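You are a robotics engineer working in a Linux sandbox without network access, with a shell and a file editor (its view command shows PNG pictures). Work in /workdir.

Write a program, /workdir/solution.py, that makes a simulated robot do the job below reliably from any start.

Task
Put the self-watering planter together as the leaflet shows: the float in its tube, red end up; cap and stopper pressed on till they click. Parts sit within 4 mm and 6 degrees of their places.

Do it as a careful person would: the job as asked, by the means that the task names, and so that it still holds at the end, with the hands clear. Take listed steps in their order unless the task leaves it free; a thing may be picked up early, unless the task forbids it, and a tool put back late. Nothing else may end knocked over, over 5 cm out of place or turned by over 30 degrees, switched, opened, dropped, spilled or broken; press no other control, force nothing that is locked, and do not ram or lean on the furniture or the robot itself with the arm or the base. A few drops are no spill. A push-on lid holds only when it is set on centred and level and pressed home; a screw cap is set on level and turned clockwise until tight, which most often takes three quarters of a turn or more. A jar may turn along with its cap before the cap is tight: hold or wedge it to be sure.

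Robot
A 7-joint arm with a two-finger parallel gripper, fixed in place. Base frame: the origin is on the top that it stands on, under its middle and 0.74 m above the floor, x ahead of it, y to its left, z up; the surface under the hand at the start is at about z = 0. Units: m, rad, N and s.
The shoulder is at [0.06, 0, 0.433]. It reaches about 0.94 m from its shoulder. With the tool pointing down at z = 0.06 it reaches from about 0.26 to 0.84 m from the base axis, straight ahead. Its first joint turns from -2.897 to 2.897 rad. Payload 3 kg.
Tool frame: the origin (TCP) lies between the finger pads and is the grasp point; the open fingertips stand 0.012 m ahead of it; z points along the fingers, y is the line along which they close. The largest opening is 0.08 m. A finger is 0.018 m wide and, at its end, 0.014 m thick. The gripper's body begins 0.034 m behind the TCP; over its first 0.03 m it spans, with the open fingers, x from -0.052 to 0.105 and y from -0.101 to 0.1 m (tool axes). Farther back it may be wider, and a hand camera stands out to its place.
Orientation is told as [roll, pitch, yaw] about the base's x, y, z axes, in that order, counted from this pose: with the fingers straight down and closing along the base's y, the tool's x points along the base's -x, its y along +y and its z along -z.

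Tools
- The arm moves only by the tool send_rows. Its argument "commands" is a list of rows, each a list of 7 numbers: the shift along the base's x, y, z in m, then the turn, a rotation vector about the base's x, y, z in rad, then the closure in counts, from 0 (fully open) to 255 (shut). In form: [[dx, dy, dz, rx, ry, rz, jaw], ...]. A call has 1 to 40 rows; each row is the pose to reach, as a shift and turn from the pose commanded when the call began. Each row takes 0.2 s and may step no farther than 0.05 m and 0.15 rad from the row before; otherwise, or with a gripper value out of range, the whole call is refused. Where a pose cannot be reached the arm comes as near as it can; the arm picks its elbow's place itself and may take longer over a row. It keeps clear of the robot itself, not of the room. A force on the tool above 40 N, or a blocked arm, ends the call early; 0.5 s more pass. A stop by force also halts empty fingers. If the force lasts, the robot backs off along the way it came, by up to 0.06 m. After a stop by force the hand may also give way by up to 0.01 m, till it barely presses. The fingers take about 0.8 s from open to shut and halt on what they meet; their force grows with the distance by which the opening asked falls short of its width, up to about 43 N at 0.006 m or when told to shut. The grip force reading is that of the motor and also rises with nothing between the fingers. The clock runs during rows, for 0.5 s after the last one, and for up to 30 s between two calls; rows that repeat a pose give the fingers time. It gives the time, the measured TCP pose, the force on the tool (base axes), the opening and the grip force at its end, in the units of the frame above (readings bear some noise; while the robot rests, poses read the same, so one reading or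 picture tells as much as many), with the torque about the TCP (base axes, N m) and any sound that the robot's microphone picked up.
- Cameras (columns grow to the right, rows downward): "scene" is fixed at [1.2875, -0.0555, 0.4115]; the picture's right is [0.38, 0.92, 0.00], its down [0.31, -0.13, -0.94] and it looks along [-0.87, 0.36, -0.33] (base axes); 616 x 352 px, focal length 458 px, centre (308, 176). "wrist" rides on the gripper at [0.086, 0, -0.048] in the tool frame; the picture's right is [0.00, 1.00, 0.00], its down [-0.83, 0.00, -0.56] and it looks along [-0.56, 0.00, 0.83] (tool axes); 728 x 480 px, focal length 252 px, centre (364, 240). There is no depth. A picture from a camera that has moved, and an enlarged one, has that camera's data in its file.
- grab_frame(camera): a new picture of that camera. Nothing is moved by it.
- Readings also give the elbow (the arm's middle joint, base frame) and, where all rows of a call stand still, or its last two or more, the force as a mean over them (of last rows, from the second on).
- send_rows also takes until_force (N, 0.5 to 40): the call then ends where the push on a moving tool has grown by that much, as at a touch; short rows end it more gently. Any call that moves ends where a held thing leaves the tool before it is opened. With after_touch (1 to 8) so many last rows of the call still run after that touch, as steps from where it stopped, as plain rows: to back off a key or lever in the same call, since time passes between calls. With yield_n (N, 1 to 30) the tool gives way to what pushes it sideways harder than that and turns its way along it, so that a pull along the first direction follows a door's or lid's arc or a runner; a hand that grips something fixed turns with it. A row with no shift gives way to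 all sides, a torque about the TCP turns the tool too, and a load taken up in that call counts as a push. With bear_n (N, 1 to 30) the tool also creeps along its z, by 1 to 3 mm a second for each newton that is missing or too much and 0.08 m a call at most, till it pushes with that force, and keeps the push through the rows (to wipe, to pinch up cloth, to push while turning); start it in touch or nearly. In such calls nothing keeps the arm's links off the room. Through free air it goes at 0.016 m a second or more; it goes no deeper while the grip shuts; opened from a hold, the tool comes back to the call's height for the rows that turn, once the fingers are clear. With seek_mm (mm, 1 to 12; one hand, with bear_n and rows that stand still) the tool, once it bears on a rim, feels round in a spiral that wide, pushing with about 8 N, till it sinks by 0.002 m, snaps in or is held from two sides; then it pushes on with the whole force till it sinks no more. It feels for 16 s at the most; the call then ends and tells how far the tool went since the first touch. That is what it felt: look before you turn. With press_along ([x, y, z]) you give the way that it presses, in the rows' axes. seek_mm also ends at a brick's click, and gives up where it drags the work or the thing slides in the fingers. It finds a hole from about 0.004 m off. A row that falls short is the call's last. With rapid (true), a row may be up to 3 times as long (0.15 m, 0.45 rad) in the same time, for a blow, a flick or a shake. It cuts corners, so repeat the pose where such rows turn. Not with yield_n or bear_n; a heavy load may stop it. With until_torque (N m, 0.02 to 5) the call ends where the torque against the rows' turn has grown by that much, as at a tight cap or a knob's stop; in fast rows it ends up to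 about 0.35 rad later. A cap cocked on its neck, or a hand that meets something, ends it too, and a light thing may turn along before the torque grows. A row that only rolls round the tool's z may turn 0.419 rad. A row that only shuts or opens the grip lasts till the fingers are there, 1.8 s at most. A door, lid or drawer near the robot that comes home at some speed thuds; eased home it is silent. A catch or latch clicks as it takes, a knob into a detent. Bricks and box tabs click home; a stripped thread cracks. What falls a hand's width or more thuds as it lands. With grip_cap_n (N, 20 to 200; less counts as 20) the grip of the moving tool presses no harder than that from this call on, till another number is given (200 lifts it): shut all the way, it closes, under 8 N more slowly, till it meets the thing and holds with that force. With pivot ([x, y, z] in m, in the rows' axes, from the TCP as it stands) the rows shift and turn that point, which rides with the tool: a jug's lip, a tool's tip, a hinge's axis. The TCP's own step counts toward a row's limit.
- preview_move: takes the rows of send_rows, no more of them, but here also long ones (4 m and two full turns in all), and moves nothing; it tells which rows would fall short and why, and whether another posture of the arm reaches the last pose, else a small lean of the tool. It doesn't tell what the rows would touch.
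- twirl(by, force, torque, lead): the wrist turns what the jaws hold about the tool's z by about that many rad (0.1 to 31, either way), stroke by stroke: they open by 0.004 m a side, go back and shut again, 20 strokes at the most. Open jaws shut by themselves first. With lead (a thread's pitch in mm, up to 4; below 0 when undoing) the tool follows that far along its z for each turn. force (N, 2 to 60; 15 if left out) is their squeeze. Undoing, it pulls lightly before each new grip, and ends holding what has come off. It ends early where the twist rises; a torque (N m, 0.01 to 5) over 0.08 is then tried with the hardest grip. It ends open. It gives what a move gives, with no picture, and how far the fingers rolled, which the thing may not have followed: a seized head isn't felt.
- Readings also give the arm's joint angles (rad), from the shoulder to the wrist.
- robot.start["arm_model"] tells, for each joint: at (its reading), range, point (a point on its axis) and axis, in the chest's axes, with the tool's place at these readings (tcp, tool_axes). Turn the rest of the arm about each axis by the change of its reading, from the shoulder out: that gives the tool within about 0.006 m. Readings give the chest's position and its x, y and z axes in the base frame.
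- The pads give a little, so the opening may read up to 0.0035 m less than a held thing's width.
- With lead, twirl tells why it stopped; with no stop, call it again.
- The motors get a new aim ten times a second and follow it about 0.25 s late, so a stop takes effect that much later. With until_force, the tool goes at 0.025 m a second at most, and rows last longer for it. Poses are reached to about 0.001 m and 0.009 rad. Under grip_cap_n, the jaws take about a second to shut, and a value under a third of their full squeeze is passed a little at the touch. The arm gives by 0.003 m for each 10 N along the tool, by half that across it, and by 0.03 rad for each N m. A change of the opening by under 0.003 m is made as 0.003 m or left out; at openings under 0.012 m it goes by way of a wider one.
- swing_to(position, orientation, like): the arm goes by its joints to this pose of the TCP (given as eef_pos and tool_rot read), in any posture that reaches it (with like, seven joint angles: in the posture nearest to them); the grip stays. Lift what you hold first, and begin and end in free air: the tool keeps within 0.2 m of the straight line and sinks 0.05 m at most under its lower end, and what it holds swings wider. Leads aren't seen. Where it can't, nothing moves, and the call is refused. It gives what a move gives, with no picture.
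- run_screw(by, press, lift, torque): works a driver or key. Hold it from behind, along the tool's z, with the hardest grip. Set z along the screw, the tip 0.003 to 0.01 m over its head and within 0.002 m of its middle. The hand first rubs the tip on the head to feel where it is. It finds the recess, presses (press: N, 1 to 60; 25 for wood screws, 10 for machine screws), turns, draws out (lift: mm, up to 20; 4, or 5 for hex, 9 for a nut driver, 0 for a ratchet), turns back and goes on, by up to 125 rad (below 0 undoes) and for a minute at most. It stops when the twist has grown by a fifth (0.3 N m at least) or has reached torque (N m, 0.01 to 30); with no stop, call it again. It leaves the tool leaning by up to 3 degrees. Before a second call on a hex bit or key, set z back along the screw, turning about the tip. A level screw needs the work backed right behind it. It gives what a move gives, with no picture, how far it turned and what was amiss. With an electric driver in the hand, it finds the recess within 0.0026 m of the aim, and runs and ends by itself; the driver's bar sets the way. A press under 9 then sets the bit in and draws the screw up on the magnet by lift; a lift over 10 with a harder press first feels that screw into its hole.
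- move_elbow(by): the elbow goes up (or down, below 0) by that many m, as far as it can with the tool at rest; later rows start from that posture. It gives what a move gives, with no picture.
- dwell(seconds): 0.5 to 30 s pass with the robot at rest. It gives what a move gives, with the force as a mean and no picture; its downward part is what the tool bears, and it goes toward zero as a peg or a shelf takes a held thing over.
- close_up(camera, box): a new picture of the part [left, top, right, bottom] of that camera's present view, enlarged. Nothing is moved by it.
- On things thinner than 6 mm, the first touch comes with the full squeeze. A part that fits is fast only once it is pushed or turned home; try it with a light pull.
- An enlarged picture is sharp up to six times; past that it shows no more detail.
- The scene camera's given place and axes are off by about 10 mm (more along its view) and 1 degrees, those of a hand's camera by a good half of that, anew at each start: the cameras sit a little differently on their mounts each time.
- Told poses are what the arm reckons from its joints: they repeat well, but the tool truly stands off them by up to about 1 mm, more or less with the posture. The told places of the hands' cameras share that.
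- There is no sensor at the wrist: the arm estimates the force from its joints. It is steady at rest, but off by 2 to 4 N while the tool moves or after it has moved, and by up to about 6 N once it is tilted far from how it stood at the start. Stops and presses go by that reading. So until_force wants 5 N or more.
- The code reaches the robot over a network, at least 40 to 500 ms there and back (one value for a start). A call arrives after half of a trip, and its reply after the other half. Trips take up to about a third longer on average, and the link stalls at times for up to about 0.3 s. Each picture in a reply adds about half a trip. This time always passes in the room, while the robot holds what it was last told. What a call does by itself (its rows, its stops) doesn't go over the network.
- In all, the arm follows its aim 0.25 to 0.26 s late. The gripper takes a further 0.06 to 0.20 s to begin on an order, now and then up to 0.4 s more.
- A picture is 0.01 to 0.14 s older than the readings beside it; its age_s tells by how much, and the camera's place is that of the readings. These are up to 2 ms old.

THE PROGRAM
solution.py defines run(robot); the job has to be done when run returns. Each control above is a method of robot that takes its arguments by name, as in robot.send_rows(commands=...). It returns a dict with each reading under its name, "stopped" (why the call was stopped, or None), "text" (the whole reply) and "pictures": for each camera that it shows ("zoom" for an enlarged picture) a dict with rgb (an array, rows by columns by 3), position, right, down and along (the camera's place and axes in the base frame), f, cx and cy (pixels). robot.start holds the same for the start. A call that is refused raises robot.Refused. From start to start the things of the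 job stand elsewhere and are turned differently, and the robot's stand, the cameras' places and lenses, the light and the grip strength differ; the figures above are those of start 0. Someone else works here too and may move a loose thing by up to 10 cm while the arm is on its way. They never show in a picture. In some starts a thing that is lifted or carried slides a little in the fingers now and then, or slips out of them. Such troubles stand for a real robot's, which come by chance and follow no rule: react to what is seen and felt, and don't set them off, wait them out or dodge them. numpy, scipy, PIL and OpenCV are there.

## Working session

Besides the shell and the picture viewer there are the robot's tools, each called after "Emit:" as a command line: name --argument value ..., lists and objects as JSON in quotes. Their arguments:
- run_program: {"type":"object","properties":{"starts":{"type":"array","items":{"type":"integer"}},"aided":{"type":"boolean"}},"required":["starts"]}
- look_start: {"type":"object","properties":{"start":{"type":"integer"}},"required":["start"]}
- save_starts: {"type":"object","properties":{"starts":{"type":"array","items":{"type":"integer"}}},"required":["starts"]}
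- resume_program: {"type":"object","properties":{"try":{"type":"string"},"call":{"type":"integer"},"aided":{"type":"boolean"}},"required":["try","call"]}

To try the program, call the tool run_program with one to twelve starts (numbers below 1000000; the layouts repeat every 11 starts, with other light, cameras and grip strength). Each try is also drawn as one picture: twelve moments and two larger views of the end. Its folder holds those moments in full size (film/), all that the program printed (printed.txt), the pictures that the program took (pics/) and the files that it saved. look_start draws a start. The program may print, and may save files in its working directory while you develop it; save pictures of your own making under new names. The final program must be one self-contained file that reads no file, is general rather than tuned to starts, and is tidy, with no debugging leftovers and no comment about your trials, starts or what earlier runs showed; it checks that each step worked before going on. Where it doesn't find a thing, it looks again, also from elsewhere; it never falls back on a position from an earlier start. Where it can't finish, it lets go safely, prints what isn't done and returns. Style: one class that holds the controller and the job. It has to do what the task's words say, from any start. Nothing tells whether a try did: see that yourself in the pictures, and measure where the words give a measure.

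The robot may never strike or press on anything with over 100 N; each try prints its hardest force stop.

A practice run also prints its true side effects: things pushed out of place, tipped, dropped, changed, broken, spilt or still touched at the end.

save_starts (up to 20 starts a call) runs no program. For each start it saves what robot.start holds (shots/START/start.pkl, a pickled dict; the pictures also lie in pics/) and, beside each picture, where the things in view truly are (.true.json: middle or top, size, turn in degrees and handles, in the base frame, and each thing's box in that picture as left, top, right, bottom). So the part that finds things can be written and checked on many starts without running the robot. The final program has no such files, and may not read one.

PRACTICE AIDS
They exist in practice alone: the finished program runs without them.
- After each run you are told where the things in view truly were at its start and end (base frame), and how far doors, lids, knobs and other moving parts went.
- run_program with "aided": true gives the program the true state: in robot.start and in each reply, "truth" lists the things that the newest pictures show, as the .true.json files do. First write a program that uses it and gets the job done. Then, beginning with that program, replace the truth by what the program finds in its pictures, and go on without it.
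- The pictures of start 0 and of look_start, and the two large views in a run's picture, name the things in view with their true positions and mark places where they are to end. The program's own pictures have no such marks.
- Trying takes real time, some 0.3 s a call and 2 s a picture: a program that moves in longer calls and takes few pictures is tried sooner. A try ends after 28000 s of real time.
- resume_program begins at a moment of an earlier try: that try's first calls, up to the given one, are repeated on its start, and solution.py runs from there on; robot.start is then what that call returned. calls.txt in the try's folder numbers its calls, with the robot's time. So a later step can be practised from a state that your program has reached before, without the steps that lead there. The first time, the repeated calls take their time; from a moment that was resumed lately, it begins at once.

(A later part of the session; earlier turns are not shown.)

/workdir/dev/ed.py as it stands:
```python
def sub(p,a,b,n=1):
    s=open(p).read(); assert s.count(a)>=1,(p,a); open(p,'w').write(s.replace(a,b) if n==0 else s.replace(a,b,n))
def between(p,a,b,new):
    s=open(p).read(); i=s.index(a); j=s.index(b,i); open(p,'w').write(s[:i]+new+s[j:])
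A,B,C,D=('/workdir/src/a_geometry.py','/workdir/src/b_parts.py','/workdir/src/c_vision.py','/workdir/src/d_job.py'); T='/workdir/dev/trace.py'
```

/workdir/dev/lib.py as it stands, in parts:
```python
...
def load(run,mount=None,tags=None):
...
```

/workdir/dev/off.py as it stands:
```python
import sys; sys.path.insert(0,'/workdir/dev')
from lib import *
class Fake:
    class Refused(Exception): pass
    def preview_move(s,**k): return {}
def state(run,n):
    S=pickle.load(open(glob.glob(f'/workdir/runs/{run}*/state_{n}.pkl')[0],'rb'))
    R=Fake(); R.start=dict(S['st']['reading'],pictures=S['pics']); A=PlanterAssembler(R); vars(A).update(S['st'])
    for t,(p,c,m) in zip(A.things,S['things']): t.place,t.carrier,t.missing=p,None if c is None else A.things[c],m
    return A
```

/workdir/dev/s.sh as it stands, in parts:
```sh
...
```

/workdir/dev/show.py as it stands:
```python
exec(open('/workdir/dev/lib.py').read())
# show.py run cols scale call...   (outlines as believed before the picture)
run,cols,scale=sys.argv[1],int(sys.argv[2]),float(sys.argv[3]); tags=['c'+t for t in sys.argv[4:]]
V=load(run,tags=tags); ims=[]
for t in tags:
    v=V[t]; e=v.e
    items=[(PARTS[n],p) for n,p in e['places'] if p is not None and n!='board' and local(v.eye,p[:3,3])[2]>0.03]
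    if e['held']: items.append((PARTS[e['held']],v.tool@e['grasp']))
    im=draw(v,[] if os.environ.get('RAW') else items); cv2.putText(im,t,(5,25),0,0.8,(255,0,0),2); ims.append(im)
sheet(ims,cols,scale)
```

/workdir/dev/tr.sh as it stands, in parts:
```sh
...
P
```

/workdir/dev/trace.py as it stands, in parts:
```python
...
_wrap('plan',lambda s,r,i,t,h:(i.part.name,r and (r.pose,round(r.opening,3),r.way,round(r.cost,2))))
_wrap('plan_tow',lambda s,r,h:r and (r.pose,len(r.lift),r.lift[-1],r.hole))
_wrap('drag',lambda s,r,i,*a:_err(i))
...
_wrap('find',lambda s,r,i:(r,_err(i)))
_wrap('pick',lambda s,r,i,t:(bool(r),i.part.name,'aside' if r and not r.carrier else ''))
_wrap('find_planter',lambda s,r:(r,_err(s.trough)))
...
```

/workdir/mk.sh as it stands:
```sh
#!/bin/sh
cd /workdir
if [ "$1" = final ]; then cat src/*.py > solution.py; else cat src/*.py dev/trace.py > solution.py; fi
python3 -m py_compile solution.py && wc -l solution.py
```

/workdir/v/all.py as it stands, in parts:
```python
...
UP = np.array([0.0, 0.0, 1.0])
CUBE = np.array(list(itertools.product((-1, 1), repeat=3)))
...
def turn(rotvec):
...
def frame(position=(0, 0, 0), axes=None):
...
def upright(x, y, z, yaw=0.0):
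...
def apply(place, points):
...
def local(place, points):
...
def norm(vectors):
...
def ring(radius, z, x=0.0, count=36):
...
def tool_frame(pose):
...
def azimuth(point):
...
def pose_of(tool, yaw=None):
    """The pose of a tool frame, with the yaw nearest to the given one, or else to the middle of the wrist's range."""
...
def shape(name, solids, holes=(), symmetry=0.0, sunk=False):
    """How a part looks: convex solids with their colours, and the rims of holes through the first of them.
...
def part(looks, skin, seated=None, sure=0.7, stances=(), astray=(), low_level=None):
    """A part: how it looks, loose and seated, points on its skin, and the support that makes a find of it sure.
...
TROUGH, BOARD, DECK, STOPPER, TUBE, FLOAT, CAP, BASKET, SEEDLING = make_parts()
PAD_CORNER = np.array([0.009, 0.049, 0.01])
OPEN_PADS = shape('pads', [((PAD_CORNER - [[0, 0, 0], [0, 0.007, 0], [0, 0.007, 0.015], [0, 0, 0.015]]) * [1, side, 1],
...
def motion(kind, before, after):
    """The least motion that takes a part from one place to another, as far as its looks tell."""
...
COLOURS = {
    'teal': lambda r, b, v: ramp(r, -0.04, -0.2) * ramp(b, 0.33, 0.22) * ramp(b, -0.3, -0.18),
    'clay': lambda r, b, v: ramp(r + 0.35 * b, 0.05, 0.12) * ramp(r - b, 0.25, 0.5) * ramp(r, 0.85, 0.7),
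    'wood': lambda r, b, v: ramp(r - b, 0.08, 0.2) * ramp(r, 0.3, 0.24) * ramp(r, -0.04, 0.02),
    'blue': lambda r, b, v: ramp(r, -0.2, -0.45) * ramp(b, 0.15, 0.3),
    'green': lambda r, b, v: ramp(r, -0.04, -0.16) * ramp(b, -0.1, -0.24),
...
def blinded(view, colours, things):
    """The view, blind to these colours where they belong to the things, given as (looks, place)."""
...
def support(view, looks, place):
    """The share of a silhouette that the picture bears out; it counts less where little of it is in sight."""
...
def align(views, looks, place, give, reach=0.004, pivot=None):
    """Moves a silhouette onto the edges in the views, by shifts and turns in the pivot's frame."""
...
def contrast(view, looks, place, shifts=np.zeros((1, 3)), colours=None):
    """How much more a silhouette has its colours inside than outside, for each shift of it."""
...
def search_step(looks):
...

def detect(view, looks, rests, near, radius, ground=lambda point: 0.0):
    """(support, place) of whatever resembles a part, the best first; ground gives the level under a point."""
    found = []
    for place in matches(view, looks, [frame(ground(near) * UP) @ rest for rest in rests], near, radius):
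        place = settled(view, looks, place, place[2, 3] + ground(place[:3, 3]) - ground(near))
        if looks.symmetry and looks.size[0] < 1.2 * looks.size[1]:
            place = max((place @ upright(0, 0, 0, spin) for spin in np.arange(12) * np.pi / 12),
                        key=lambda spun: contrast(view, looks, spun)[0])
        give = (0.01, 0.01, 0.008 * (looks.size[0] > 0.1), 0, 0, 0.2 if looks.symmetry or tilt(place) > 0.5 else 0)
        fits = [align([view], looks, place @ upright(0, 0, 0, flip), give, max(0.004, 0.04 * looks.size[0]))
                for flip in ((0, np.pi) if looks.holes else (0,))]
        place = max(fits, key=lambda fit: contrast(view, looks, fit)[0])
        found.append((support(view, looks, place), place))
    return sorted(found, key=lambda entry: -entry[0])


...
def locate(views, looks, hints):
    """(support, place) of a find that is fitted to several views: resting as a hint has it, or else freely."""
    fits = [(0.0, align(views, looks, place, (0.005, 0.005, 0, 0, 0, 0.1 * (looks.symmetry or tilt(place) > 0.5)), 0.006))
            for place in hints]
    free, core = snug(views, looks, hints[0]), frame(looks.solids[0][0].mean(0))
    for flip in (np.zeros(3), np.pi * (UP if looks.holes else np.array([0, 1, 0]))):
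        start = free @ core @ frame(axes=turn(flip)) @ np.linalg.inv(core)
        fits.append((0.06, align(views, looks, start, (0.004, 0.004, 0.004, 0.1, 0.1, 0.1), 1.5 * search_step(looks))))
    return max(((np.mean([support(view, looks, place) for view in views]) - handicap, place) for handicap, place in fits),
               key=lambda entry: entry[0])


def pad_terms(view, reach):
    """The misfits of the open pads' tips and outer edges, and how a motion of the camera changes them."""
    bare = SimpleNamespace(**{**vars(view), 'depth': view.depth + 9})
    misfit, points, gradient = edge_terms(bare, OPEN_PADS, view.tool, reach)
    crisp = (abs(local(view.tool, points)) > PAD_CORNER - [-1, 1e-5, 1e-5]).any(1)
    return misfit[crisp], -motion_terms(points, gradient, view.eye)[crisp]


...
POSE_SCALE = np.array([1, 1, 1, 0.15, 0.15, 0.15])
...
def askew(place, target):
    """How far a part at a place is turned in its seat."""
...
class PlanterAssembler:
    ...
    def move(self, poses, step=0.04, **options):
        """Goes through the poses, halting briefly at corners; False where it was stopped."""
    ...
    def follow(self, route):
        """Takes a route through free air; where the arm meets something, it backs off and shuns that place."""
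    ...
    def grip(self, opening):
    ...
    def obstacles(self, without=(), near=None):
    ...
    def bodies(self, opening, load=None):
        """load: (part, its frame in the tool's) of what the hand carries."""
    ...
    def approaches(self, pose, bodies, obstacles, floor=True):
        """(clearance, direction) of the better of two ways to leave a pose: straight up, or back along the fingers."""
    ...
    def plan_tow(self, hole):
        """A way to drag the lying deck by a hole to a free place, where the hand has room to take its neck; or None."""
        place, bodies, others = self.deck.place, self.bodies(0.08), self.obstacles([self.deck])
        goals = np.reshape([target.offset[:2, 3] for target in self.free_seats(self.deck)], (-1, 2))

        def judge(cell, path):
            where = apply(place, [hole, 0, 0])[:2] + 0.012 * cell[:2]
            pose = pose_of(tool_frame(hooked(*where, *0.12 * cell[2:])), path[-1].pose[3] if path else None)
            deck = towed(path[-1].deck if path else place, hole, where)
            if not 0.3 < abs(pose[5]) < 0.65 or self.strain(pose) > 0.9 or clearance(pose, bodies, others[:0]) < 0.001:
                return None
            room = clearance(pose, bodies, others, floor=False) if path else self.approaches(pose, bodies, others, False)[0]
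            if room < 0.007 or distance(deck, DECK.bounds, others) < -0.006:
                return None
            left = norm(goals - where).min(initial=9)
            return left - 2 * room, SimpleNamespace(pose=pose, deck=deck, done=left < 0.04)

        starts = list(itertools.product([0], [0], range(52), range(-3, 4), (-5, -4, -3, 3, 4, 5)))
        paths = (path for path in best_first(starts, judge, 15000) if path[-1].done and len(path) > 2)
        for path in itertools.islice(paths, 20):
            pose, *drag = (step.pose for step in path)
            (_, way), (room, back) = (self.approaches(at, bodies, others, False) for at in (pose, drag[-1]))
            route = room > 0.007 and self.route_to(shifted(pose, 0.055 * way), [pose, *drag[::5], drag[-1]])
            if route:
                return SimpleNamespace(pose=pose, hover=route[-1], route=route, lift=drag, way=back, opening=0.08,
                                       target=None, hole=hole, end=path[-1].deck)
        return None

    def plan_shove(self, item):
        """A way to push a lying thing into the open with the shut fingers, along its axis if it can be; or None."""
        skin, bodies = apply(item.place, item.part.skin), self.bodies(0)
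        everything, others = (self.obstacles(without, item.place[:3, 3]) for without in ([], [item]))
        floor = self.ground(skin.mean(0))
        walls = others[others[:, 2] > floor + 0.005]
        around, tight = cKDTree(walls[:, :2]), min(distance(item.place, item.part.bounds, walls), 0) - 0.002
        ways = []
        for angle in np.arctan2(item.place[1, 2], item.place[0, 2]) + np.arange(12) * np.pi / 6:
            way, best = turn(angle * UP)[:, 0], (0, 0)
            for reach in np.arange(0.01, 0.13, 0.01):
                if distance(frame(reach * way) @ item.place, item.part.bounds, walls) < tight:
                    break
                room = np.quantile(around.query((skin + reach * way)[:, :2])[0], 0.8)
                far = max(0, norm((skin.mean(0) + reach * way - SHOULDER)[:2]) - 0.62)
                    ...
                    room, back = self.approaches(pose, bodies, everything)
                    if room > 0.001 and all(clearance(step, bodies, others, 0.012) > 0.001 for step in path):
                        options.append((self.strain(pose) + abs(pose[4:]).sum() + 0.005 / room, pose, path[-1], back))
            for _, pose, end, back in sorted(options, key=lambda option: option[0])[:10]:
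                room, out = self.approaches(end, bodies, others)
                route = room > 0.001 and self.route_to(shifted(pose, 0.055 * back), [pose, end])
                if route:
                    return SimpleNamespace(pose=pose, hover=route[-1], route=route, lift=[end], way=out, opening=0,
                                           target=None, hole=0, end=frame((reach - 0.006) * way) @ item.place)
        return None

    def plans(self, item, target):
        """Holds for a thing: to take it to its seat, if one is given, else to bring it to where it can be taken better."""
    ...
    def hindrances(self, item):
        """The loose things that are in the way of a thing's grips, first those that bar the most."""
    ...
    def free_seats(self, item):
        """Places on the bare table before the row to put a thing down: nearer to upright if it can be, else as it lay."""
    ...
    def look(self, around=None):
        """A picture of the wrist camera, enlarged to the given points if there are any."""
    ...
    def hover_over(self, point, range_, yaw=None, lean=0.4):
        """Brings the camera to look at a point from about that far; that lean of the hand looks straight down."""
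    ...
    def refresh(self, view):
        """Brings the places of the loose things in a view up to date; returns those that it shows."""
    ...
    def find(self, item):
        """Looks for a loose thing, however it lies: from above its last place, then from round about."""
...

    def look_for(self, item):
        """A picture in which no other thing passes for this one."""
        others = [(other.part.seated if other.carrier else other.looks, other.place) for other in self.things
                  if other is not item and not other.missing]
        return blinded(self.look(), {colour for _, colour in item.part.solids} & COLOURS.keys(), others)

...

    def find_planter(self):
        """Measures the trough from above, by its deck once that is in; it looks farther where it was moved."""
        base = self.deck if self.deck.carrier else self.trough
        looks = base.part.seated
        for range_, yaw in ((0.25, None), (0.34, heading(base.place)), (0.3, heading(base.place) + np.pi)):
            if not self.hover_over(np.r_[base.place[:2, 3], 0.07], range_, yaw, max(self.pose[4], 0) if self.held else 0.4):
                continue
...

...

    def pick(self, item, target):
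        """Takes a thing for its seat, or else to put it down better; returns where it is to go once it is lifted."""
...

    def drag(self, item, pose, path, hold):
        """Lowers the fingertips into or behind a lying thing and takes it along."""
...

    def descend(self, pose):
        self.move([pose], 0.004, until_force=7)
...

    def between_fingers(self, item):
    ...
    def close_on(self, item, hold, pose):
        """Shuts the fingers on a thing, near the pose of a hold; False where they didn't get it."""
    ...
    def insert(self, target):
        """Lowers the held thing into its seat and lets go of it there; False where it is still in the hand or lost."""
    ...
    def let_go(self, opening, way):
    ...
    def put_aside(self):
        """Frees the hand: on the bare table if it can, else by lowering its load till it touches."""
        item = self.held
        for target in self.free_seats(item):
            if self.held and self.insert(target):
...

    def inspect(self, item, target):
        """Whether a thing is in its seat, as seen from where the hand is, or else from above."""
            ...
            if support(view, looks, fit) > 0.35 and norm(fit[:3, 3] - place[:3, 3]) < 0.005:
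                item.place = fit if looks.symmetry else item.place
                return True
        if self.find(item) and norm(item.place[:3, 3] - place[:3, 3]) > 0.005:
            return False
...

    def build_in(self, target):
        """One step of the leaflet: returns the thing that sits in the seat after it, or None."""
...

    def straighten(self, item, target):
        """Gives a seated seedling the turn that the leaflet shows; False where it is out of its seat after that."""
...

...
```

```bash
cd /workdir; python3 - <<'E'
exec(open('dev/ed.py').read())
sub(D,"item.part.bounds, walls), 0) - 0.002","item.part.bounds, walls), 0) - 0.004")
between(D,"    def pick(self, item, target):","    def drag(",'''    def pick(self, item, plans):
        """Takes a thing, or drags it, by the first hold that plans gives for it; returns that hold, or None."""
        doubted = None
        for _ in range(7):
            if item.missing and not self.find(item):
                return None
            hold, planned = next(filter(None, plans(item)), None), item.place
            if hold is None:
                return None
            self.grip(hold.opening)
            if not self.follow(hold.route):
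                continue
            found_twice = doubted is not None and norm(doubted[:3, 3] - planned[:3, 3]) < 0.005
            if item not in self.refresh(self.look()) and not found_twice:
                item.missing, doubted = True, planned
                continue
            change = motion(item.part, planned, item.place)
            if hold.target is None:
                change = frame(apply(item.place, hold.spot) - apply(planned, hold.spot))
            hover, pose, *lift = (pose_of(change @ tool_frame(step), step[3])
                                  for step in (hold.hover, hold.pose, *hold.lift))
            room = self.approaches(pose, self.bodies(hold.opening), self.obstacles(near=pose))[0]
            if norm((pose - hold.pose) * POSE_SCALE) > 0.012 or room < 0.0005 or not self.follow([hover]):
                continue
            if self.descend(pose):
                if hold.target is None:
                    self.drag(item, lift, hold)
                    return hold
                if (found_twice or self.between_fingers(item)) and self.close_on(item, hold, pose):
                    self.move(lift, 0.012)
                    return hold
            item.missing, doubted = True, planned
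            self.let_go(hold.opening, hold.way)
        return None

''')
between(D,"    def drag(","    def descend(",'''    def drag(self, item, path, hold):
        """Takes a lying thing along with the fingertips, which are in or behind it."""
        self.move(path, 0.005, until_force=10)
        item.place, item.missing = frame((self.pose - hold.lift[-1])[:3] * [1, 1, 0]) @ hold.end, True
        self.let_go(hold.opening, hold.way)

''')
sub(D,"target=None, hole=hole,","target=None, spot=[hole, 0, 0],")
sub(D,"target=None, hole=0,","target=None, spot=item.part.middle,")
sub(T,"r.lift[-1],r.hole))","r.lift[-1],r.spot))")
sub(T,"(bool(r),i.part.name,'aside' if r and not r.carrier else '')","(bool(r),i.part.name,'drag' if r and not r.target else 'aside' if r and not r.target.carrier else '')")
between(D,"    def build_in(self, target):","    def straighten(",'''    def make_room(self, item):
        """Puts aside a thing that keeps the hand from this one, or else pushes it into the open; False where it can't."""
        if item.missing:
            return False
        for other in self.hindrances(item):
            if self.pick(other, lambda it: self.plans(it, None)):
                self.put_aside()
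                return True
        return bool(self.pick(item, lambda it: [self.plan_shove(it)]))

    def build_in(self, target):
        """One step of the leaflet: returns the thing that sits in the seat after it, or None."""
        loose = [other for other in self.things if other.part is target.part and not other.carrier]
        item, failed, misses = None, [], 0
        for _ in range(14):
            item = item or min(loose, key=lambda other: (failed.count(other), other.missing or norm(other.place[:2, 3])))
            hold = self.pick(item, lambda it: self.plans(it, target))
            if hold is None:
                if all(other in [*failed, item] for other in loose) and not self.make_room(item) and item in failed:
                    break
                failed, item = [*failed, item], None
                continue
            if self.held and self.insert(hold.target):
                item.missing = hold.target is not target
                if not item.missing and self.inspect(item, target) and self.straighten(item, target):
                    item.carrier = target.carrier
                    return item
            misses += bool(self.held)
            self.put_aside()
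            if misses == 4:
                break
            if hold.target is target:
                self.find_planter()
        return None

''')
sub(D,"""        item = self.held
        for target in self.free_seats(item):""","""        item = self.held
        for target in self.free_seats(item) if item else ():""")
# ---- vision
sub(C,"def detect(view",'''def right_way(views, looks, place):
    """The place, turned end for end or upside down where the part's holes or its mouth tell so."""
    if looks.holes:
        return max((place, place @ upright(0, 0, 0, np.pi)),
                   key=lambda option: sum(contrast(view, looks, option)[0] for view in views))
    if looks is CAP:
        flipped = place @ frame(2 * looks.middle, turn([0, np.pi, 0]))
        facing, averted = sorted((place, flipped), key=lambda option: local(option, views[-1].eye[:3, 3])[2])
        return facing if support(views[-1], CAP_MOUTH, facing) > 0.5 else averted
    return place


def detect(view''')
between(C,"        fits = [align([view], looks, place @ upright(0, 0, 0, flip)","        found.append((support",'''        place = align([view], looks, place, give, max(0.004, 0.04 * looks.size[0]))
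        if looks.holes:
            place = align([view], looks, right_way([view], looks, place), give)
''')
between(C,"    for flip in (np.zeros(3), np.pi * (UP if","def pad_terms",'''    for flip in (0,) if looks.holes else (0, np.pi):
        start = free @ core @ frame(axes=turn([0, flip, 0])) @ np.linalg.inv(core)
        fits.append((0.06, align(views, looks, start, (0.004, 0.004, 0.004, 0.1, 0.1, 0.1), 1.5 * search_step(looks))))
    quality, place = max(((np.mean([support(view, looks, place) for view in views]) - handicap, place)
                          for handicap, place in fits), key=lambda entry: entry[0])
    return quality, right_way(views, looks, place)


''')
sub(B,"PAD_CORNER =","CAP_MOUTH = shape('mouth', [(ring(0.0113, 0), 'grey')])\nPAD_CORNER =")
between(D,"    def look_for(self, item):","    def find_planter",'''    def look_for(self, item, around=None):
        """A picture in which no other thing passes for this one."""
        others = [(other.part.seated if other.carrier else other.looks, other.place) for other in self.things
                  if other is not item and not other.missing]
        return blinded(self.look(around), {colour for _, colour in item.part.solids} & COLOURS.keys(), others)

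    def side_views(self, item, point):
        """Two near pictures of a point, from different sides."""
        around = point + CUBE * (0.035 + item.part.bounds[0, 1].max()) * [1, 1, 0.3]
        yaws = sorted(azimuth(point) + np.array([-0.2, 1.8]), key=lambda yaw: abs(yaw - self.pose[3]))
        return [self.look_for(item, around) for yaw in yaws if self.hover_over(point, 0.22, yaw, 0.0)]

''')
sub(D,"""                item.place = fit if looks.symmetry else item.place
                return True
""","""                item.place = right_way([view], looks, fit) if looks.symmetry else item.place
                return item is not self.deck or abs(askew(item.place, target)) < 1
""")
E
./mk.sh; cd dev;  export OMP_NUM_THREADS=1; (python3 bench.py side 8 7 8 3 4 > ../v/b1.txt 2>&1 &  python3 bench.py inv 4 1 4 6 > ../v/b2.txt 2>&1 & sleep 500); cat ../v/b1.txt ../v/b2.txt
```

```text
1906 solution.py
7 seedling 0 start3 [0.019 0.026] 108 OK  aside0.0(-0.5>1.1) seat5(0.8>0.8) 26s
7 seedling 1 start5 [ 0.034 -0.007] -156 OK  seat10(0.4>-1.2) 28s
7 seedling 2 start6 [0.002 0.029] -54 OK  aside1.6(0.2>0.2) seat12(0.8>-0.8) 70s
7 seedling 3 start9 [ 0.029 -0.043] -55 OK  seat11(-0.5>1.1) 12s
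7 seedling 4 start2 [0.029 0.097] 149 BAD STUCK 3s
7 seedling 5 start7 [0.029 0.   ] -77 OK  seat12(0.8>-0.8) 37s
7 seedling 6 start8 [0.039 0.005] 171 OK  aside0.0(-0.5>1.1) seat5(0.8>0.8) 46s
7 seedling 7 start3 [0.046 0.118] 37 OK  aside1.6(-0.3>-0.3) aside0.0(-0.5>1.1) seat5(0.8>0.8) 58s
8 seedling 0 start3 [ 0.043 -0.015] -46 OK  seat12(0.4>-1.2) 15s
8 seedling 1 start5 [0.098 0.017] 1 OK  aside1.6(0.7>0.7) seat7(0.4>-1.2) 31s
8 seedling 2 start6 [0.029 0.062] 34 OK  aside0.0(-0.5>1.1) seat4(0.8>0.8) 32s
8 seedling 3 start9 [0.131 0.101] 67 BAD STUCK 2s
8 seedling 4 start2 [0.126 0.069] 28 OK  aside1.6(0.6>0.6) seat6(0.6>-1.0) 27s
8 seedling 5 start7 [0.025 0.07 ] -120 OK  seat10(0.4>-1.2) 29s
8 seedling 6 start8 [0.093 0.064] 41 OK  aside1.6(-0.4>-0.4) aside0.0(-0.5>1.1) seat6(0.8>0.8) 77s
1 stopper 0 start3 [ 0.103 -0.03 ] -67 OK  aside1.9(0.8>-0.4) seat6(0.9>-0.7) 15s
1 stopper 1 start5 [ 0.059 -0.022] -136 OK  seedling:aside0.0(0.0>0.0) aside3.1(0.2>0.2) aside1.9(0.8>-0.4) seat6(0.6>-1.0) 50s
1 stopper 2 start6 [ 0.11  -0.003] -146 OK  aside1.9(0.8>-0.4) seat6(0.9>-0.7) 22s
1 stopper 3 start9 [ 0.077 -0.046] 19 OK  seedling:aside0.0(0.0>0.0) aside1.9(-0.3>0.9) seat6(0.6>-1.0) 26s
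4 cap 0 start3 [ 0.05  -0.023] 175 OK  seedling:aside0.0(0.0>0.0) aside1.9(-0.2>1.0) seat5(0.8>-0.8) 18s
4 cap 1 start5 [ 0.052 -0.098] 48 OK  aside1.9(0.6>-0.6) seat5(0.9>-0.7) 14s
4 cap 2 start6 [ 0.017 -0.032] 121 OK  shove[ 0.002 -0.116] aside1.9(0.8>-0.4) seat5(0.9>-0.7) 22s
4 cap 3 start9 [ 0.052 -0.08 ] -3 OK  aside1.9(0.7>-0.5) seat5(0.8>-0.8) 28s
6 basket 0 start3 [-0.022  0.086] 127 OK  aside1.9(0.5>-0.7) seat4(0.8>-0.5) 33s
6 basket 1 start5 [-0.056  0.031] 56 OK  aside1.9(0.7>-0.5) seat3(0.5>-0.8) 33s
6 basket 2 start6 [-0.097  0.008] 69 OK  aside1.9(0.6>-0.6) seat4(-0.5>0.8) 43s
6 basket 3 start9 [-0.047  0.084] -38 OK  aside1.9(0.7>-0.5) seat4(0.6>-0.7) 35s
```

```bash
cd /workdir; pkill -f bench.py; tail -n +16 v/b1.txt
```

```text
(no output)
```

Emit:
run_program --starts '[0,6,10]' --aided true

```text
start 0: the program ran to its end; ended at 19 s after 12 calls; force stops 0; side effects: none; picture: runs/030_start0/film.png
truly, at the start (base frame, m): planter trough middle [0.443, 0.282, 0.035], turned 2.0 degrees; planter deck middle [0.131, 0.299, 0.012], turned 24.0 degrees; gauge tube middle [0.645, 0.235, 0.061], turned 0.0 degrees; gauge float middle [0.705, 0.235, 0.053], turned 0.0 degrees; net basket middle [0.635, 0.315, 0.032], turned 0.0 degrees; seedling plug middle [0.775, 0.315, 0.056], turned 0.0 degrees; net basket middle [0.707, 0.315, 0.032], turned 0.0 degrees; seedling plug middle [0.838, 0.315, 0.056], turned 0.0 degrees; filler stopper middle [0.835, 0.235, 0.021], turned 0.0 degrees; gauge cap middle [0.77, 0.235, 0.016], turned 0.0 degrees; seedling board middle [0.735, 0.28, 0.018], turned 0.0 degrees
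truly, at the end (base frame, m): planter trough middle [0.443, 0.282, 0.035], turned 2.0 degrees; planter deck middle [0.131, 0.299, 0.012], turned 24.0 degrees; gauge tube middle [0.645, 0.235, 0.061], turned 0.0 degrees; gauge float middle [0.705, 0.235, 0.053], turned 0.0 degrees; net basket middle [0.635, 0.315, 0.032], turned 0.0 degrees; seedling plug middle [0.775, 0.315, 0.056], turned 0.0 degrees; net basket middle [0.707, 0.315, 0.032], turned 0.0 degrees; seedling plug middle [0.838, 0.315, 0.056], turned 0.0 degrees; filler stopper middle [0.835, 0.235, 0.021], turned 0.0 degrees; gauge cap middle [0.77, 0.235, 0.016], turned 0.0 degrees; planter leaflet middle [0.144, 0.54, 0.133], turned 5.0 degrees
Not done: the trough was not found, so nothing is assembled.

start 6: the program ran to its end; ended at 1235 s after 655 calls; force stops 6, the hardest at 54 N; side effects: none; picture: runs/030_start6/film.png
truly, at the start (base frame, m): planter trough middle [0.305, 0.3, 0.035], turned -11.0 degrees; planter deck middle [0.012, 0.276, 0.012], turned 16.0 degrees; gauge tube middle [0.544, 0.229, 0.061], turned 0.0 degrees; gauge float middle [0.604, 0.229, 0.053], turned 0.0 degrees; net basket middle [0.534, 0.309, 0.032], turned 0.0 degrees; seedling plug middle [0.674, 0.31, 0.056], turned 0.0 degrees; net basket middle [0.606, 0.309, 0.032], turned 0.0 degrees; seedling plug middle [0.737, 0.31, 0.056], turned 0.0 degrees; filler stopper middle [0.734, 0.23, 0.021], turned 0.0 degrees; gauge cap middle [0.669, 0.23, 0.016], turned 0.0 degrees; seedling board middle [0.634, 0.274, 0.018], turned 0.0 degrees
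truly, at the end (base frame, m): planter trough middle [0.306, 0.3, 0.035], turned -11.0 degrees; planter deck middle [0.307, 0.301, 0.07], turned -11.0 degrees; gauge tube middle [0.381, 0.297, 0.075], turned 76.0 degrees; gauge float middle [0.604, 0.229, 0.053], turned 0.0 degrees; net basket middle [0.592, 0.048, 0.024], turned 113.0 degrees; seedling plug middle [0.253, 0.313, 0.079], turned -11.0 degrees; net basket middle [0.252, 0.312, 0.051], turned 7.0 degrees; seedling plug middle [0.736, 0.309, 0.056], turned 0.0 degrees; filler stopper middle [0.307, 0.301, 0.084], turned 3.0 degrees; gauge cap middle [0.669, 0.229, 0.016], turned 0.0 degrees; planter leaflet middle [0.041, 0.533, 0.133], turned 3.0 degrees; yellow t-shirt middle [0.426, 0.508, 0.032], its own corners (two of the hem, then the upper outer ends) [[0.431, 0.429, 0.001], [0.422, 0.501, 0.001], [0.524, 0.557, 0.001], [0.349, 0.453, 0.001]], the middle of its top edge [0.448, 0.592, 0.005], 20% lying open
FAIL tube
FAIL float
FAIL cap
FAIL basket
FAIL seedling

start 10: the program ran to its end; ended at 1338 s after 702 calls; force stops 0; side effects: none; picture: runs/030_start10/film.png
truly, at the start (base frame, m): planter trough middle [0.427, 0.263, 0.035], turned -5.0 degrees; planter deck middle [0.08, 0.261, 0.012], turned 7.0 degrees; gauge tube middle [0.645, 0.235, 0.061], turned 0.0 degrees; gauge float middle [0.705, 0.235, 0.053], turned 0.0 degrees; net basket middle [0.635, 0.315, 0.032], turned 0.0 degrees; seedling plug middle [0.775, 0.315, 0.056], turned 0.0 degrees; net basket middle [0.707, 0.315, 0.032], turned 0.0 degrees; seedling plug middle [0.838, 0.315, 0.056], turned 0.0 degrees; filler stopper middle [0.835, 0.235, 0.021], turned 0.0 degrees; gauge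 cap middle [0.77, 0.235, 0.016], turned 0.0 degrees
truly, at the end (base frame, m): planter trough middle [0.427, 0.263, 0.035], turned -5.0 degrees; planter deck middle [0.427, 0.262, 0.07], turned -4.0 degrees; gauge tube middle [0.535, 0.255, 0.062], turned -74.0 degrees; gauge float middle [0.536, 0.254, 0.058], turned 13.0 degrees; net basket middle [0.484, 0.258, 0.051], turned -41.0 degrees; seedling plug middle [0.483, 0.258, 0.079], turned -4.0 degrees; net basket middle [0.371, 0.267, 0.051], turned -4.0 degrees; seedling plug middle [0.373, 0.266, 0.079], turned -5.0 degrees; filler stopper middle [0.427, 0.262, 0.084], turned 21.0 degrees; gauge cap middle [0.535, 0.255, 0.111], turned 5.0 degrees; planter leaflet middle [0.171, 0.529, 0.133], turned -2.0 degrees; yellow t-shirt middle [0.526, 0.508, 0.032], its own corners (two of the hem, then the upper outer ends) [[0.53, 0.429, 0.001], [0.522, 0.501, 0.001], [0.624, 0.557, 0.001], [0.449, 0.453, 0.001]], the middle of its top edge [0.548, 0.592, 0.005], 20% lying open; seedling board middle [0.734, 0.28, 0.018], turned 0.0 degrees
```

```bash
cd /workdir; cat runs/030_start0/trace.txt | cut -c1-250; dev/s.sh 030_start6 030_start10 | sed 's/ #\([0-9]*[a-z]*:\)/\n#\1/g' | cut -c1-1500
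```

```text
   #1 t1 send_ [0.484 0.017 0.262] [-0.  0.  0.] gap 0.0801 F [0.0, 0.0, 0.0] q [ 0.1 -0.1 -0.   2.6 -0.   0.6  0. ]    
      off [0.0, -0.1, 0.0, 0.0, 0.0, 0.0]
   #4 t7 send_ [0.465 0.284 0.343] [-0.26  0.4  -0.  ] gap 0.0801 F [-0.6, 0.6, -2.4] q [0.3 0.1 0.2 2.1 0.3 1.2 0.6]    
      off [-0.5, 0.2, -0.2, -1.2, 1.0, -3.0]
   #6 t9 send_ [0.455 0.245 0.343] [-0.26  0.4  -0.  ] gap 0.0801 F [0.7, 2.2, -2.1] q [0.2 0.  0.2 2.2 0.3 1.2 0.6]    
      off [0.6, -0.4, 0.4, 0.0, 0.0, 1.0]
study #7 1.9s [-0.6, -4.2, 8.7, 'stopper', 'cap', 'seedling', 'seedling']
   #9 t16 send_ [0.165 0.287 0.342] [-0.26  0.4  -0.  ] gap 0.0801 F [-1.4, 1.6, -1.0] q [ 0.6 -0.6  0.4  2.8  0.7  1.2  0.8]    
      off [0.0, 0.0, -0.4, -1.2, 1.0, -3.0]
   #11 t18 send_ [0.154 0.249 0.342] [-0.26  0.4   0.  ] gap 0.0801 F [0.2, 1.8, -1.3] q [ 0.6 -0.8  0.4  2.9  0.7  1.2  0.8]    
      off [-0.8, 0.1, -0.3, 5.0, 1.0, 8.0]
study #12 0.8s [-0.5, -4.0, 9.2, 'stopper', 'cap', 'seedling', 'seedling']
survey #12 21.4s 
   trough@[0.447 0.279 0.035] err[ 3.8 -2.8 -0. ] dyaw-0.6 tilt0.0/0
   deck@[0.135 0.297 0.012] err[ 3.7 -1.5 -0. ] dyaw-0.3 tilt0.0/0
   None
   None
   float@[0.708 0.232 0.053] err[ 3.2 -3.   0. ] tilt0.0/0
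   board@[0.741 0.276 0.018]
   tube@[0.652 0.231 0.061] err[ 6.8 -4.1  0. ] tilt0.0/0
   basket@[0.712 0.312 0.032] err[ 5.1 -3.2 -0. ] tilt0.0/0
   basket@[0.64  0.312 0.032] err[ 4.6 -2.9 -0. ] tilt0.0/0
   None
   None
find_planter #12 2.4s (False, 'trough@[0.447 0.279 0.035] err[ 3.8 -2.8 -0. ] dyaw-0.6 tilt0.0/0')
== 030_start6

#27deck: DROP deck 2 put_aside #38 L 0.69 [0.07 0.33 0.053] 17 find #51  deck err[-1.2 -0.6 1.6] dyaw-0.3 tilt17.4/17 [0.2 0.6 0.8]
#68stopper: DROP stopper 4 put_aside #79 L 0.91 [0.726 0.231 0.021] 0 find #92  stopper err[-0.7 -0.8 -0. ] [-0.2 -0. -2.1]
#113tube: DROP tube 9 put_aside #124 L 0.45 [0.372 0.293 0.062] 85 L 0.35 [0.411 0.293 0.024] 17 L 0.22 [0.435 0.239 0.015] 86 find #167  tube err[ -4.6 0.9 -13.3] tilt85.1/90 noplan pick #167 False tube plan_shove #167 None pick #167 False tube noplan pick #167 False tube plan_shove #167 None pick #167 False tube
#167float:
#167cap:
#167basket: DROP basket 2 put_aside #178 L 0.62 [0.559 0.285 0.034] 74 find #191  basket err[-0.6 -1. 0.7] tilt74.5/74 noplan L 0.65 [0.588 0.271 0.032] 0 find #211  basket err[-0.9 -0.4 0. ] L 0.65 [0.588 0.27 0.032] 0 find #229  basket err[-1.1 -0.9 0. ] #241 [0.363 0.289 0.136] [ 2.15 -0. -0.01] gap 0.0554 F [-0.3 1.2 1.3] row 7: the force on the tool passed its limit at 40 N the readings a False[ 1.3 1.4 57.5] #246 [0.362 0.289 0.137] [ 2.15 -0.01 -0.01] gap 0.0554 F [-1.2 1.1 -1.5] row 6: the force on the tool passed its limit at 54 N the reading False[ 0.1 1.1 62. ] [ 0.9 0.4 -0.8] put_aside #256 L 0.84 [0.534 0.083 0.023] 0 find #269  basket err[-1. -0.2 0. ] #287 [0.362 0.289 0.127] [-0.98 0.12 -0. ] gap 0.053 F [-0.3 -0.1 0.8] 6 row 2: the force on the tool passed its limit at 45 N the readings False[ 0.7 -1.9 45.5] False[ 2.2 -2.3 42.3] [ 0.1 -0.1 -2.8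] put_aside #347 L 0.83 [0.537 0.103 0.023] 0 find #360  basket err[-0.7 -0.5 0. ] #373 [0.363 0.292 0.136] [ 2.16 0.02 -0.01] gap 0.0554 F [-0.1 0.7 2.3] row 6: the force on the tool passed its limit at 40 N the readings False[ 1.1 1.5 58. ] #378 [0.362 0.291 0.136] [ 2.17 0.04 -0.01] gap 0.0554 F [-2.7 0.4 4.7] row 6: the force on the tool passed its limit at 47 N the readings False[-0.2 0.8 60. ] [ 0.3 -0.2 -0.4] put_aside #388 L 0.84 [0.533 0.083 0.023] 0 find #401  basket err[-1. -0.4 0. ] #414 [0.36 0.29 0.125] [-0.98 -0. -0.01] gap 0.0534 F [-2.4 -2.0 4.5] row 7: the force on the tool passed its limit at 40 N th
#467basket: [0.5 0.8 3.1]
#488seedling:
#488seedling: DROP seedling 4 put_aside #502 L 0.71 [0.519 0.305 0.028] 85 find #515  seedling err[-1. -0. -0.5] dyaw-0.9 tilt85.3/84 noplan pick #524  seedling aside False[-0.2 0.6 14.7] False[ 0.5 -0.2 13.1] False[ 0. 0.1 12.3] False[ 0.9 0.2 14.2] False[ 0.3 0.1 13.1] False[ 0.2 0.8 12.8] False[ 0.8 -0.1 12.7] False[ 0.4 0.6 12.8] False[-0.3 0.4 12.6] False[ 0.8 0.5 13. ] False[ 0. -0.2 17.3] False[ 0.2 0.3 13.2] False[ 0.3 -0.8 12.1] False[ 0. 0.8 12. ] [ 0. -0.4 3.5] put_aside #618 L 0.77 [0.453 0.083 0.047] 0 find #631  seedling err[-0.2 -0.2 0.3] dyaw1.0 [ 0. -0.1 4.4] inspect #648  seedling err[-1.6 -0.9 0.2] dyaw-0.3 
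FAIL tube
FAIL float
FAIL cap
FAIL basket
FAIL seedling
== 030_start10

#27deck: DROP deck 5 put_aside #38 L 0.86 [0.154 0.312 0.013] 0 find #51  deck err[-0.1 -1.4 0.9] dyaw0.3 tilt0.2/0 sight_planter #63 False trough err[-0. -0.9 -0. ] dyaw0.8 find_planter #73 False trough err[-0. -0.9 -0. ] dyaw0.8 sight_planter #76 False trough err[-0. -0.9 -0. ] dyaw0.8 [0.7 0.4 0.9]
#81stopper: DROP stopper 3 put_aside #92 L 0.95 [0.834 0.234 0.021] 0 find #106  stopper err[-1.3 -0.8 -0. ] [ 0. -0.8 -1.1]
#125tube: DROP tube 4 put_aside #136 L 0.37 [0.582 0.236 0.061] 27 L 0.37 [0.572 0.244 0.055] 167 L 0.26 [0.593 0.237 0.018] 167 L 0.17 [0.577 0.268 0.052] 0 find #185  tube err[-0.4 -2.5 2.8] tilt26.9/32 L 0.24 [0.652 0.244 0.024] 86 L 0.37 [0.581 0.242 0.054] 22 L 0.3 [ 0.614 0.244 -0.008] 21 L 0.14 [0.673 0.246 0.015] 86 L 0.32 [0.574 0.253 0.106] 156 find #241  tube err[-1.4 3.3 -4.2] tilt22.2/32 L 0.45 [0.58 0.238 0.052] 0 L 0.41 [0.582 0.235 0.059] 148 L 0.18 [0.609 0.215 0.068] 42 L 0.13 [0.679 0.239 0.024] 86 find #291  tube err[-2.4 -0.9 -6. ] tilt0.0/32 L 0.25 [0.577 0.238 0.07 ] 171 L 0.46 [0.578 0.239 0.057] 153 L 0.19 [0.659 0.244 0.024] 86 L 0.25 [0.744 0.518 0.043] 135 find #342  tube err[-3.6 0.4 -1.4] tilt153.1/32 noplan pick #355  tube aside [-0.5 0.1 4.7] put_aside #362 L 0.75 [0.531 0.089 0.015] 86 find #372  tube err[-1.4 -0.9 0.2] tilt85.9/86 False[ 2. -1.3 52.5] False[ 2.8 -1.7 51.9] [ 0.4 -0. -1.7] put_aside #459 L 0.62 [0.533 0.081 0.052] 0 find #475  tube err[-1.2 -0.6 0. ] [ 0.4 0.7 -0.3]
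#492float: DROP float 2 put_aside #503 L 0.76 [0.704 0.234 0.054] 1 find #516  float err[-1.3 -0.7 1.5] tilt0.6/0 [-0.3 -0.1 30.7]
#533cap: DROP cap 2 put_aside #544 L 0.93 [0.768 0.235 0.016] 0 find #557  cap err[-1.6 -0.4 0. ] [ 0.4 -0.1 0.7]
#575basket: DROP basket 1 put_aside #586 L 0.83 [0.634 0.317 0.032] 0 find #599  basket err[-0.9 -0.4 0. ] [ 0.7 0.1 -1.3]
#616basket: [0.2 0.2 3. ]
#633seedling: DROP seedling 2 put_aside #644 L 0.73 [0.776 0.317 0.056] 0 find #660  seedling err[-1.5 -0.9 0.2] dyaw0.2 [-0.4 0.6 0.6] inspect #677  seedling err[-1.7 -0.6 0.2] dyaw0.2
#677seedling: [-0. -0.3 4.4] inspect #695  seedling err[-1.5 -0.9 0.2] dyaw0.1 
```

```bash
cd /workdir; dev/tr.sh 030_start6 515 545 | grep -v "^ off" | cut -c1-220; dev/tr.sh 030_start6 590 620 | grep -v "^ off" | cut -c1-220; python3 - <<'E'
import pickle
for r,a,b in (('030_start6',113,170),('030_start10',125,480)):
    L=pickle.load(open(f'runs/{r}/log.pkl','rb')); print(r,[e['tag'][1:]+('z' if 'zoom' in e['pics'] else '') for e in L if a<int(e['tag'][1:])<b])
E
```

```text
find #515 (True, 'seedling@[0.519 0.305 0.028] err[-1. -0. -0.5] dyaw-0.9 tilt85.3/84')
plan #515 ('seedling', None)
plan #516 ('seedling', (([ 0.537, 0.305, 0.03 , -0.418, -0.489, 0. ]), (0.065), ([0., 0., 1.]), (7.91)))
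 #517 [0.519 0.306 0.183] [0.26 0. 0. ] gap 0.0655 F [-0.9, 0.2, -1.2]
 #518 [0.537 0.304 0.084] [-0.42 -0.49 -0. ] gap 0.0655 F [-1.3, 1.4, 1.2]
refresh #519 ['cap', 'float', 'seedling', 'seedling']
 #520 [0.538 0.305 0.085] [-0.41 -0.49 0. ] gap 0.0655 F [-1.9, 0.3, -0.7]
 #521 [0.539 0.304 0.029] [-0.4 -0.49 -0. ] gap 0.0655 F [-0.9, 0.0, 0.0] 7
between_fingers #522 (True, 'seedling@[0.52 0.305 0.028] err[-0.2 -0.5 -0.5] dyaw0.4 tilt85.3/84')
 #523 [0.539 0.304 0.029] [-0.39 -0.49 -0. ] gap 0.0355 F [-2.1, 0.6, 0.2]
 #524 [0.537 0.305 0.064] [-0.41 -0.48 0.01] gap 0.0355 F [-3.0, 2.0, -1.5]
pick #524 (True, 'seedling', 'aside')
 #526 [0.533 0.082 0.064] [-0.37 1. 0. ] gap 0.0355 F [1.4, -0.2, -3.7]
sight_load #527 ('seedling@[0.527 0.081 0.077] err[ 0.4 -2.7 -4.9] dyaw1.2 tilt1.7/6', (0.35))
 #529 [0.537 0.084 0.069] [-0.35 0.97 0. ] gap 0.0355 F [0.6, 0.9, -1.8]
sight_load #530 ('seedling@[0.53 0.083 0.081] err[ 0.3 -3. -4.7] dyaw0.5 tilt0.6/4', (0.32))
 #531 [0.539 0.084 0.05 ] [-0.35 0.95 0. ] gap 0.0355 F [0.8, -0.1, 0.8]
 #532 [0.538 0.085 0.05 ] [-0.35 0.96 0.01] gap 0.0355 F [1.0, 1.1, -1.5] 6 row 3: touch
lower #532 (False, 'seedling', ([-0.2, 0.6, 14.7]), 0, ([-0.35, 0.96, 0. ]))
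 #533 [0.537 0.085 0.07 ] [-0.36 0.96 -0.01] gap 0.0355 F [1.7, 0.1, -4.1]
 #535 [0.538 0.084 0.07 ] [-0.34 0.95 0.01] gap 0.0355 F [0.2, -0.8, -2.5]
sight_load #536 ('seedling@[0.53 0.084 0.082] err[-0.6 -2.4 -4.9] dyaw0.6 tilt1.2/4', (0.35))
 #537 [0.539 0.083 0.049] [-0.35 0.93 -0. ] gap 0.0355 F [1.8, 0.0, -2.1]
 #538 [0.539 0.083 0.049] [-0.35 0.93 -0. ] gap 0.0355 F [1.4, 0.0, -1.9] 6 row 5: touch
lower #538 (False, 'seedling', ([ 0.5, -0.2, 13.1]), 0, ([-0.35, 0.93, 0. ]))
 #539 [0.539 0.084 0.069] [-0.35 0.94 -0. ] gap 0.0355 F [1.1, -0.7, -3.5]
 #541 [0.539 0.083 0.07 ] [-0.34 0.93 0.01] gap 0.0355 F [0.5, -0.7, -2.6]
sight_load #542 ('seedling@[0.53 0.083 0.082] err[-0.5 -2. -4.8] dyaw0.5 tilt0.3/4', (0.36))
 #543 [0.539 0.084 0.05 ] [-0.36 0.93 -0. ] gap 0.0355 F [0.6, -0.3, -1.6]
 #544 [0.539 0.084 0.048] [-0.34 0.92 -0. ] gap 0.0355 F [1.5, -0.2, -2.5] 6 row 5: touch
lower #544 (False, 'seedling', ([ 0. , 0.1, 12.3]), 0, ([-0.34, 0.93, 0. ]))
 #545 [0.539 0.084 0.071] [-0.34 0.92 -0. ] gap 0.0355 F [0.5, -1.5, -2.5]
sight_load #590 ('seedling@[0.53 0.086 0.089] err[-2. -1. -4.4] dyaw-4.9 tilt2.1/1', (0.21))
 #591 [0.542 0.082 0.047] [-0.26 0.89 -0.01] gap 0.0343 F [-1.6, 0.8, 6.1]
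 #592 [0.541 0.082 0.047] [-0.25 0.89 0. ] gap 0.0343 F [0.7, -0.2, 2.6] 6 row 3: touch
lower #592 (False, 'seedling', ([ 0. , -0.2, 17.3]), 0, ([-0.26, 0.9 , -0.01]))
 #593 [0.54 0.082 0.07 ] [-0.25 0.9 0. ] gap 0.0343 F [1.5, -1.2, -3.7]
insert #593 (False, 'seedling')
 #595 [0.466 0.081 0.065] [-0.26 0.9 -0.01] gap 0.0331 F [2.2, 0.4, -2.8]
sight_load #596 ('seedling@[0.456 0.083 0.084] err[-1. -1. -8.1] dyaw-7.1 tilt1.3/3', (0.06))
 #597 [0.467 0.081 0.043] [-0.22 0.88 -0.02] gap 0.0331 F [0.7, -1.3, -1.2]
 #598 [0.467 0.082 0.042] [-0.21 0.87 -0.01] gap 0.0331 F [0.3, 0.0, -3.5] 6 row 5: touch
lower #598 (False, 'seedling', ([ 0.2, 0.3, 13.2]), 0, ([-0.21, 0.88, -0.01]))
 #599 [0.466 0.081 0.065] [-0.21 0.88 -0.01] gap 0.0331 F [0.8, -0.2, -3.1]
 #601 [0.467 0.082 0.063] [-0.21 0.87 -0.01] gap 0.0331 F [-0.8, -0.9, -2.7]
sight_load #602 ('seedling@[0.457 0.083 0.084] err[-1. -0.7 -5.6] dyaw-1.5 tilt3.4/5', (0.06))
 #603 [0.464 0.081 0.04 ] [-0.32 0.93 -0.01] gap 0.0331 F [1.3, 1.4, -2.0]
 #604 [0.465 0.08 0.037] [-0.32 0.93 -0.01] gap 0.0331 F [0.2, 0.3, -2.5] 6 row 4: touch
lower #604 (False, 'seedling', ([ 0.3, -0.8, 12.1]), 0, ([-0.32, 0.93, -0.01]))
 #605 [0.464 0.08 0.064] [-0.32 0.93 -0.01] gap 0.0331 F [0.6, -1.1, -4.1]
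 #607 [0.465 0.081 0.06 ] [-0.31 0.93 -0.01] gap 0.0331 F [-0.2, 0.2, -2.3]
sight_load #608 ('seedling@[0.458 0.083 0.084] err[-0.1 0. -4.4] dyaw-0.7 tilt1.9/1', (0.08))
 #609 [0.463 0.081 0.037] [-0.33 0.96 -0.01] gap 0.0331 F [1.2, -0.1, -2.2]
 #610 [0.463 0.082 0.036] [-0.33 0.97 -0.02] gap 0.0331 F [0.2, 0.0, -3.5] 6 row 5: touch
lower #610 (False, 'seedling', ([ 0. , 0.8, 12. ]), 0, ([-0.33, 0.97, -0.01]))
 #611 [0.462 0.081 0.06 ] [-0.33 0.97 -0.02] gap 0.0331 F [0.4, -0.9, -2.8]
 #613 [0.463 0.08 0.059] [-0.32 0.96 -0. ] gap 0.0331 F [0.4, -0.8, -2.8]
sight_load #614 ('seedling@[0.458 0.082 0.083] err[ 1.7 -1. -4.1] dyaw-0.8 tilt2.2/1', (0.1))
 #615 [0.461 0.082 0.037] [-0.35 1.01 -0.02] gap 0.0331 F [1.0, 1.0, -2.6]
 #616 [0.461 0.081 0.027] [-0.35 1.01 -0.02] gap 0.0331 F [0.7, -1.2, -3.6] 6 row 8: touch
lower #616 (True, 'seedling', ([ 0. , -0.4, 3.5]), 0, ([-0.34, 1. , -0.01]))
 #617 [0.461 0.081 0.027] [-0.35 1.01 -0.02] gap 0.0534 F [-0.5, -0.9, -4.1]
 #618 [0.511 0.064 0.064] [-0.35 1.01 -0.02] gap 0.0534 F [0.3, 0.7, -3.5]
insert #618 (True, 'seedling')
put_aside #618
 #619 [0.511 0.064 0.064] [-0.35 1.01 -0.02] gap 0.08 F [0.3, 0.7, -3.5]
030_start6 ['117', '120', '127', '131', '134z', '137z', '140', '143', '146', '149z', '152z', '155', '158z', '161z', '164', '167']
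030_start10 ['129', '132', '139', '143', '146z', '149z', '152', '155z', '158z', '161', '164z', '167z', '170', '173', '176z', '179z', '182', '185', '189', '193', '196z', '199z', '202', '205z', '208z', '211', '214z', '217z', '220', '223z', '226z', '229', '232z', '235z', '238', '241', '245', '249', '252z', '255z', '258', '261', '264z', '267z', '270', '273z', '276z', '279', '282z', '285z', '288', '291', '295', '299', '302', '305z', '308z', '311', '314z', '317z', '320', '323z', '326z', '329', '332z', '336z', '339', '342', '346', '350', '353', '358z', '366', '369z', '372z', '382', '385', '390z', '393z', '411z', '455z', '462', '466', '469', '472z', '475z', '479']
```

```bash
cd /workdir; python3 dev/show.py 030_start6 2 0.9 519 522 527 530; cp v/a.png v/b.png; RAW=1 python3 dev/show.py 030_start10 3 0.8 143 146 149 196 199 205 369 372 393; cp v/a.png v/c.png;  RAW=1 python3 dev/show.py 030_start6 3 0.8 131 134 137
```

```text
(no output)
```

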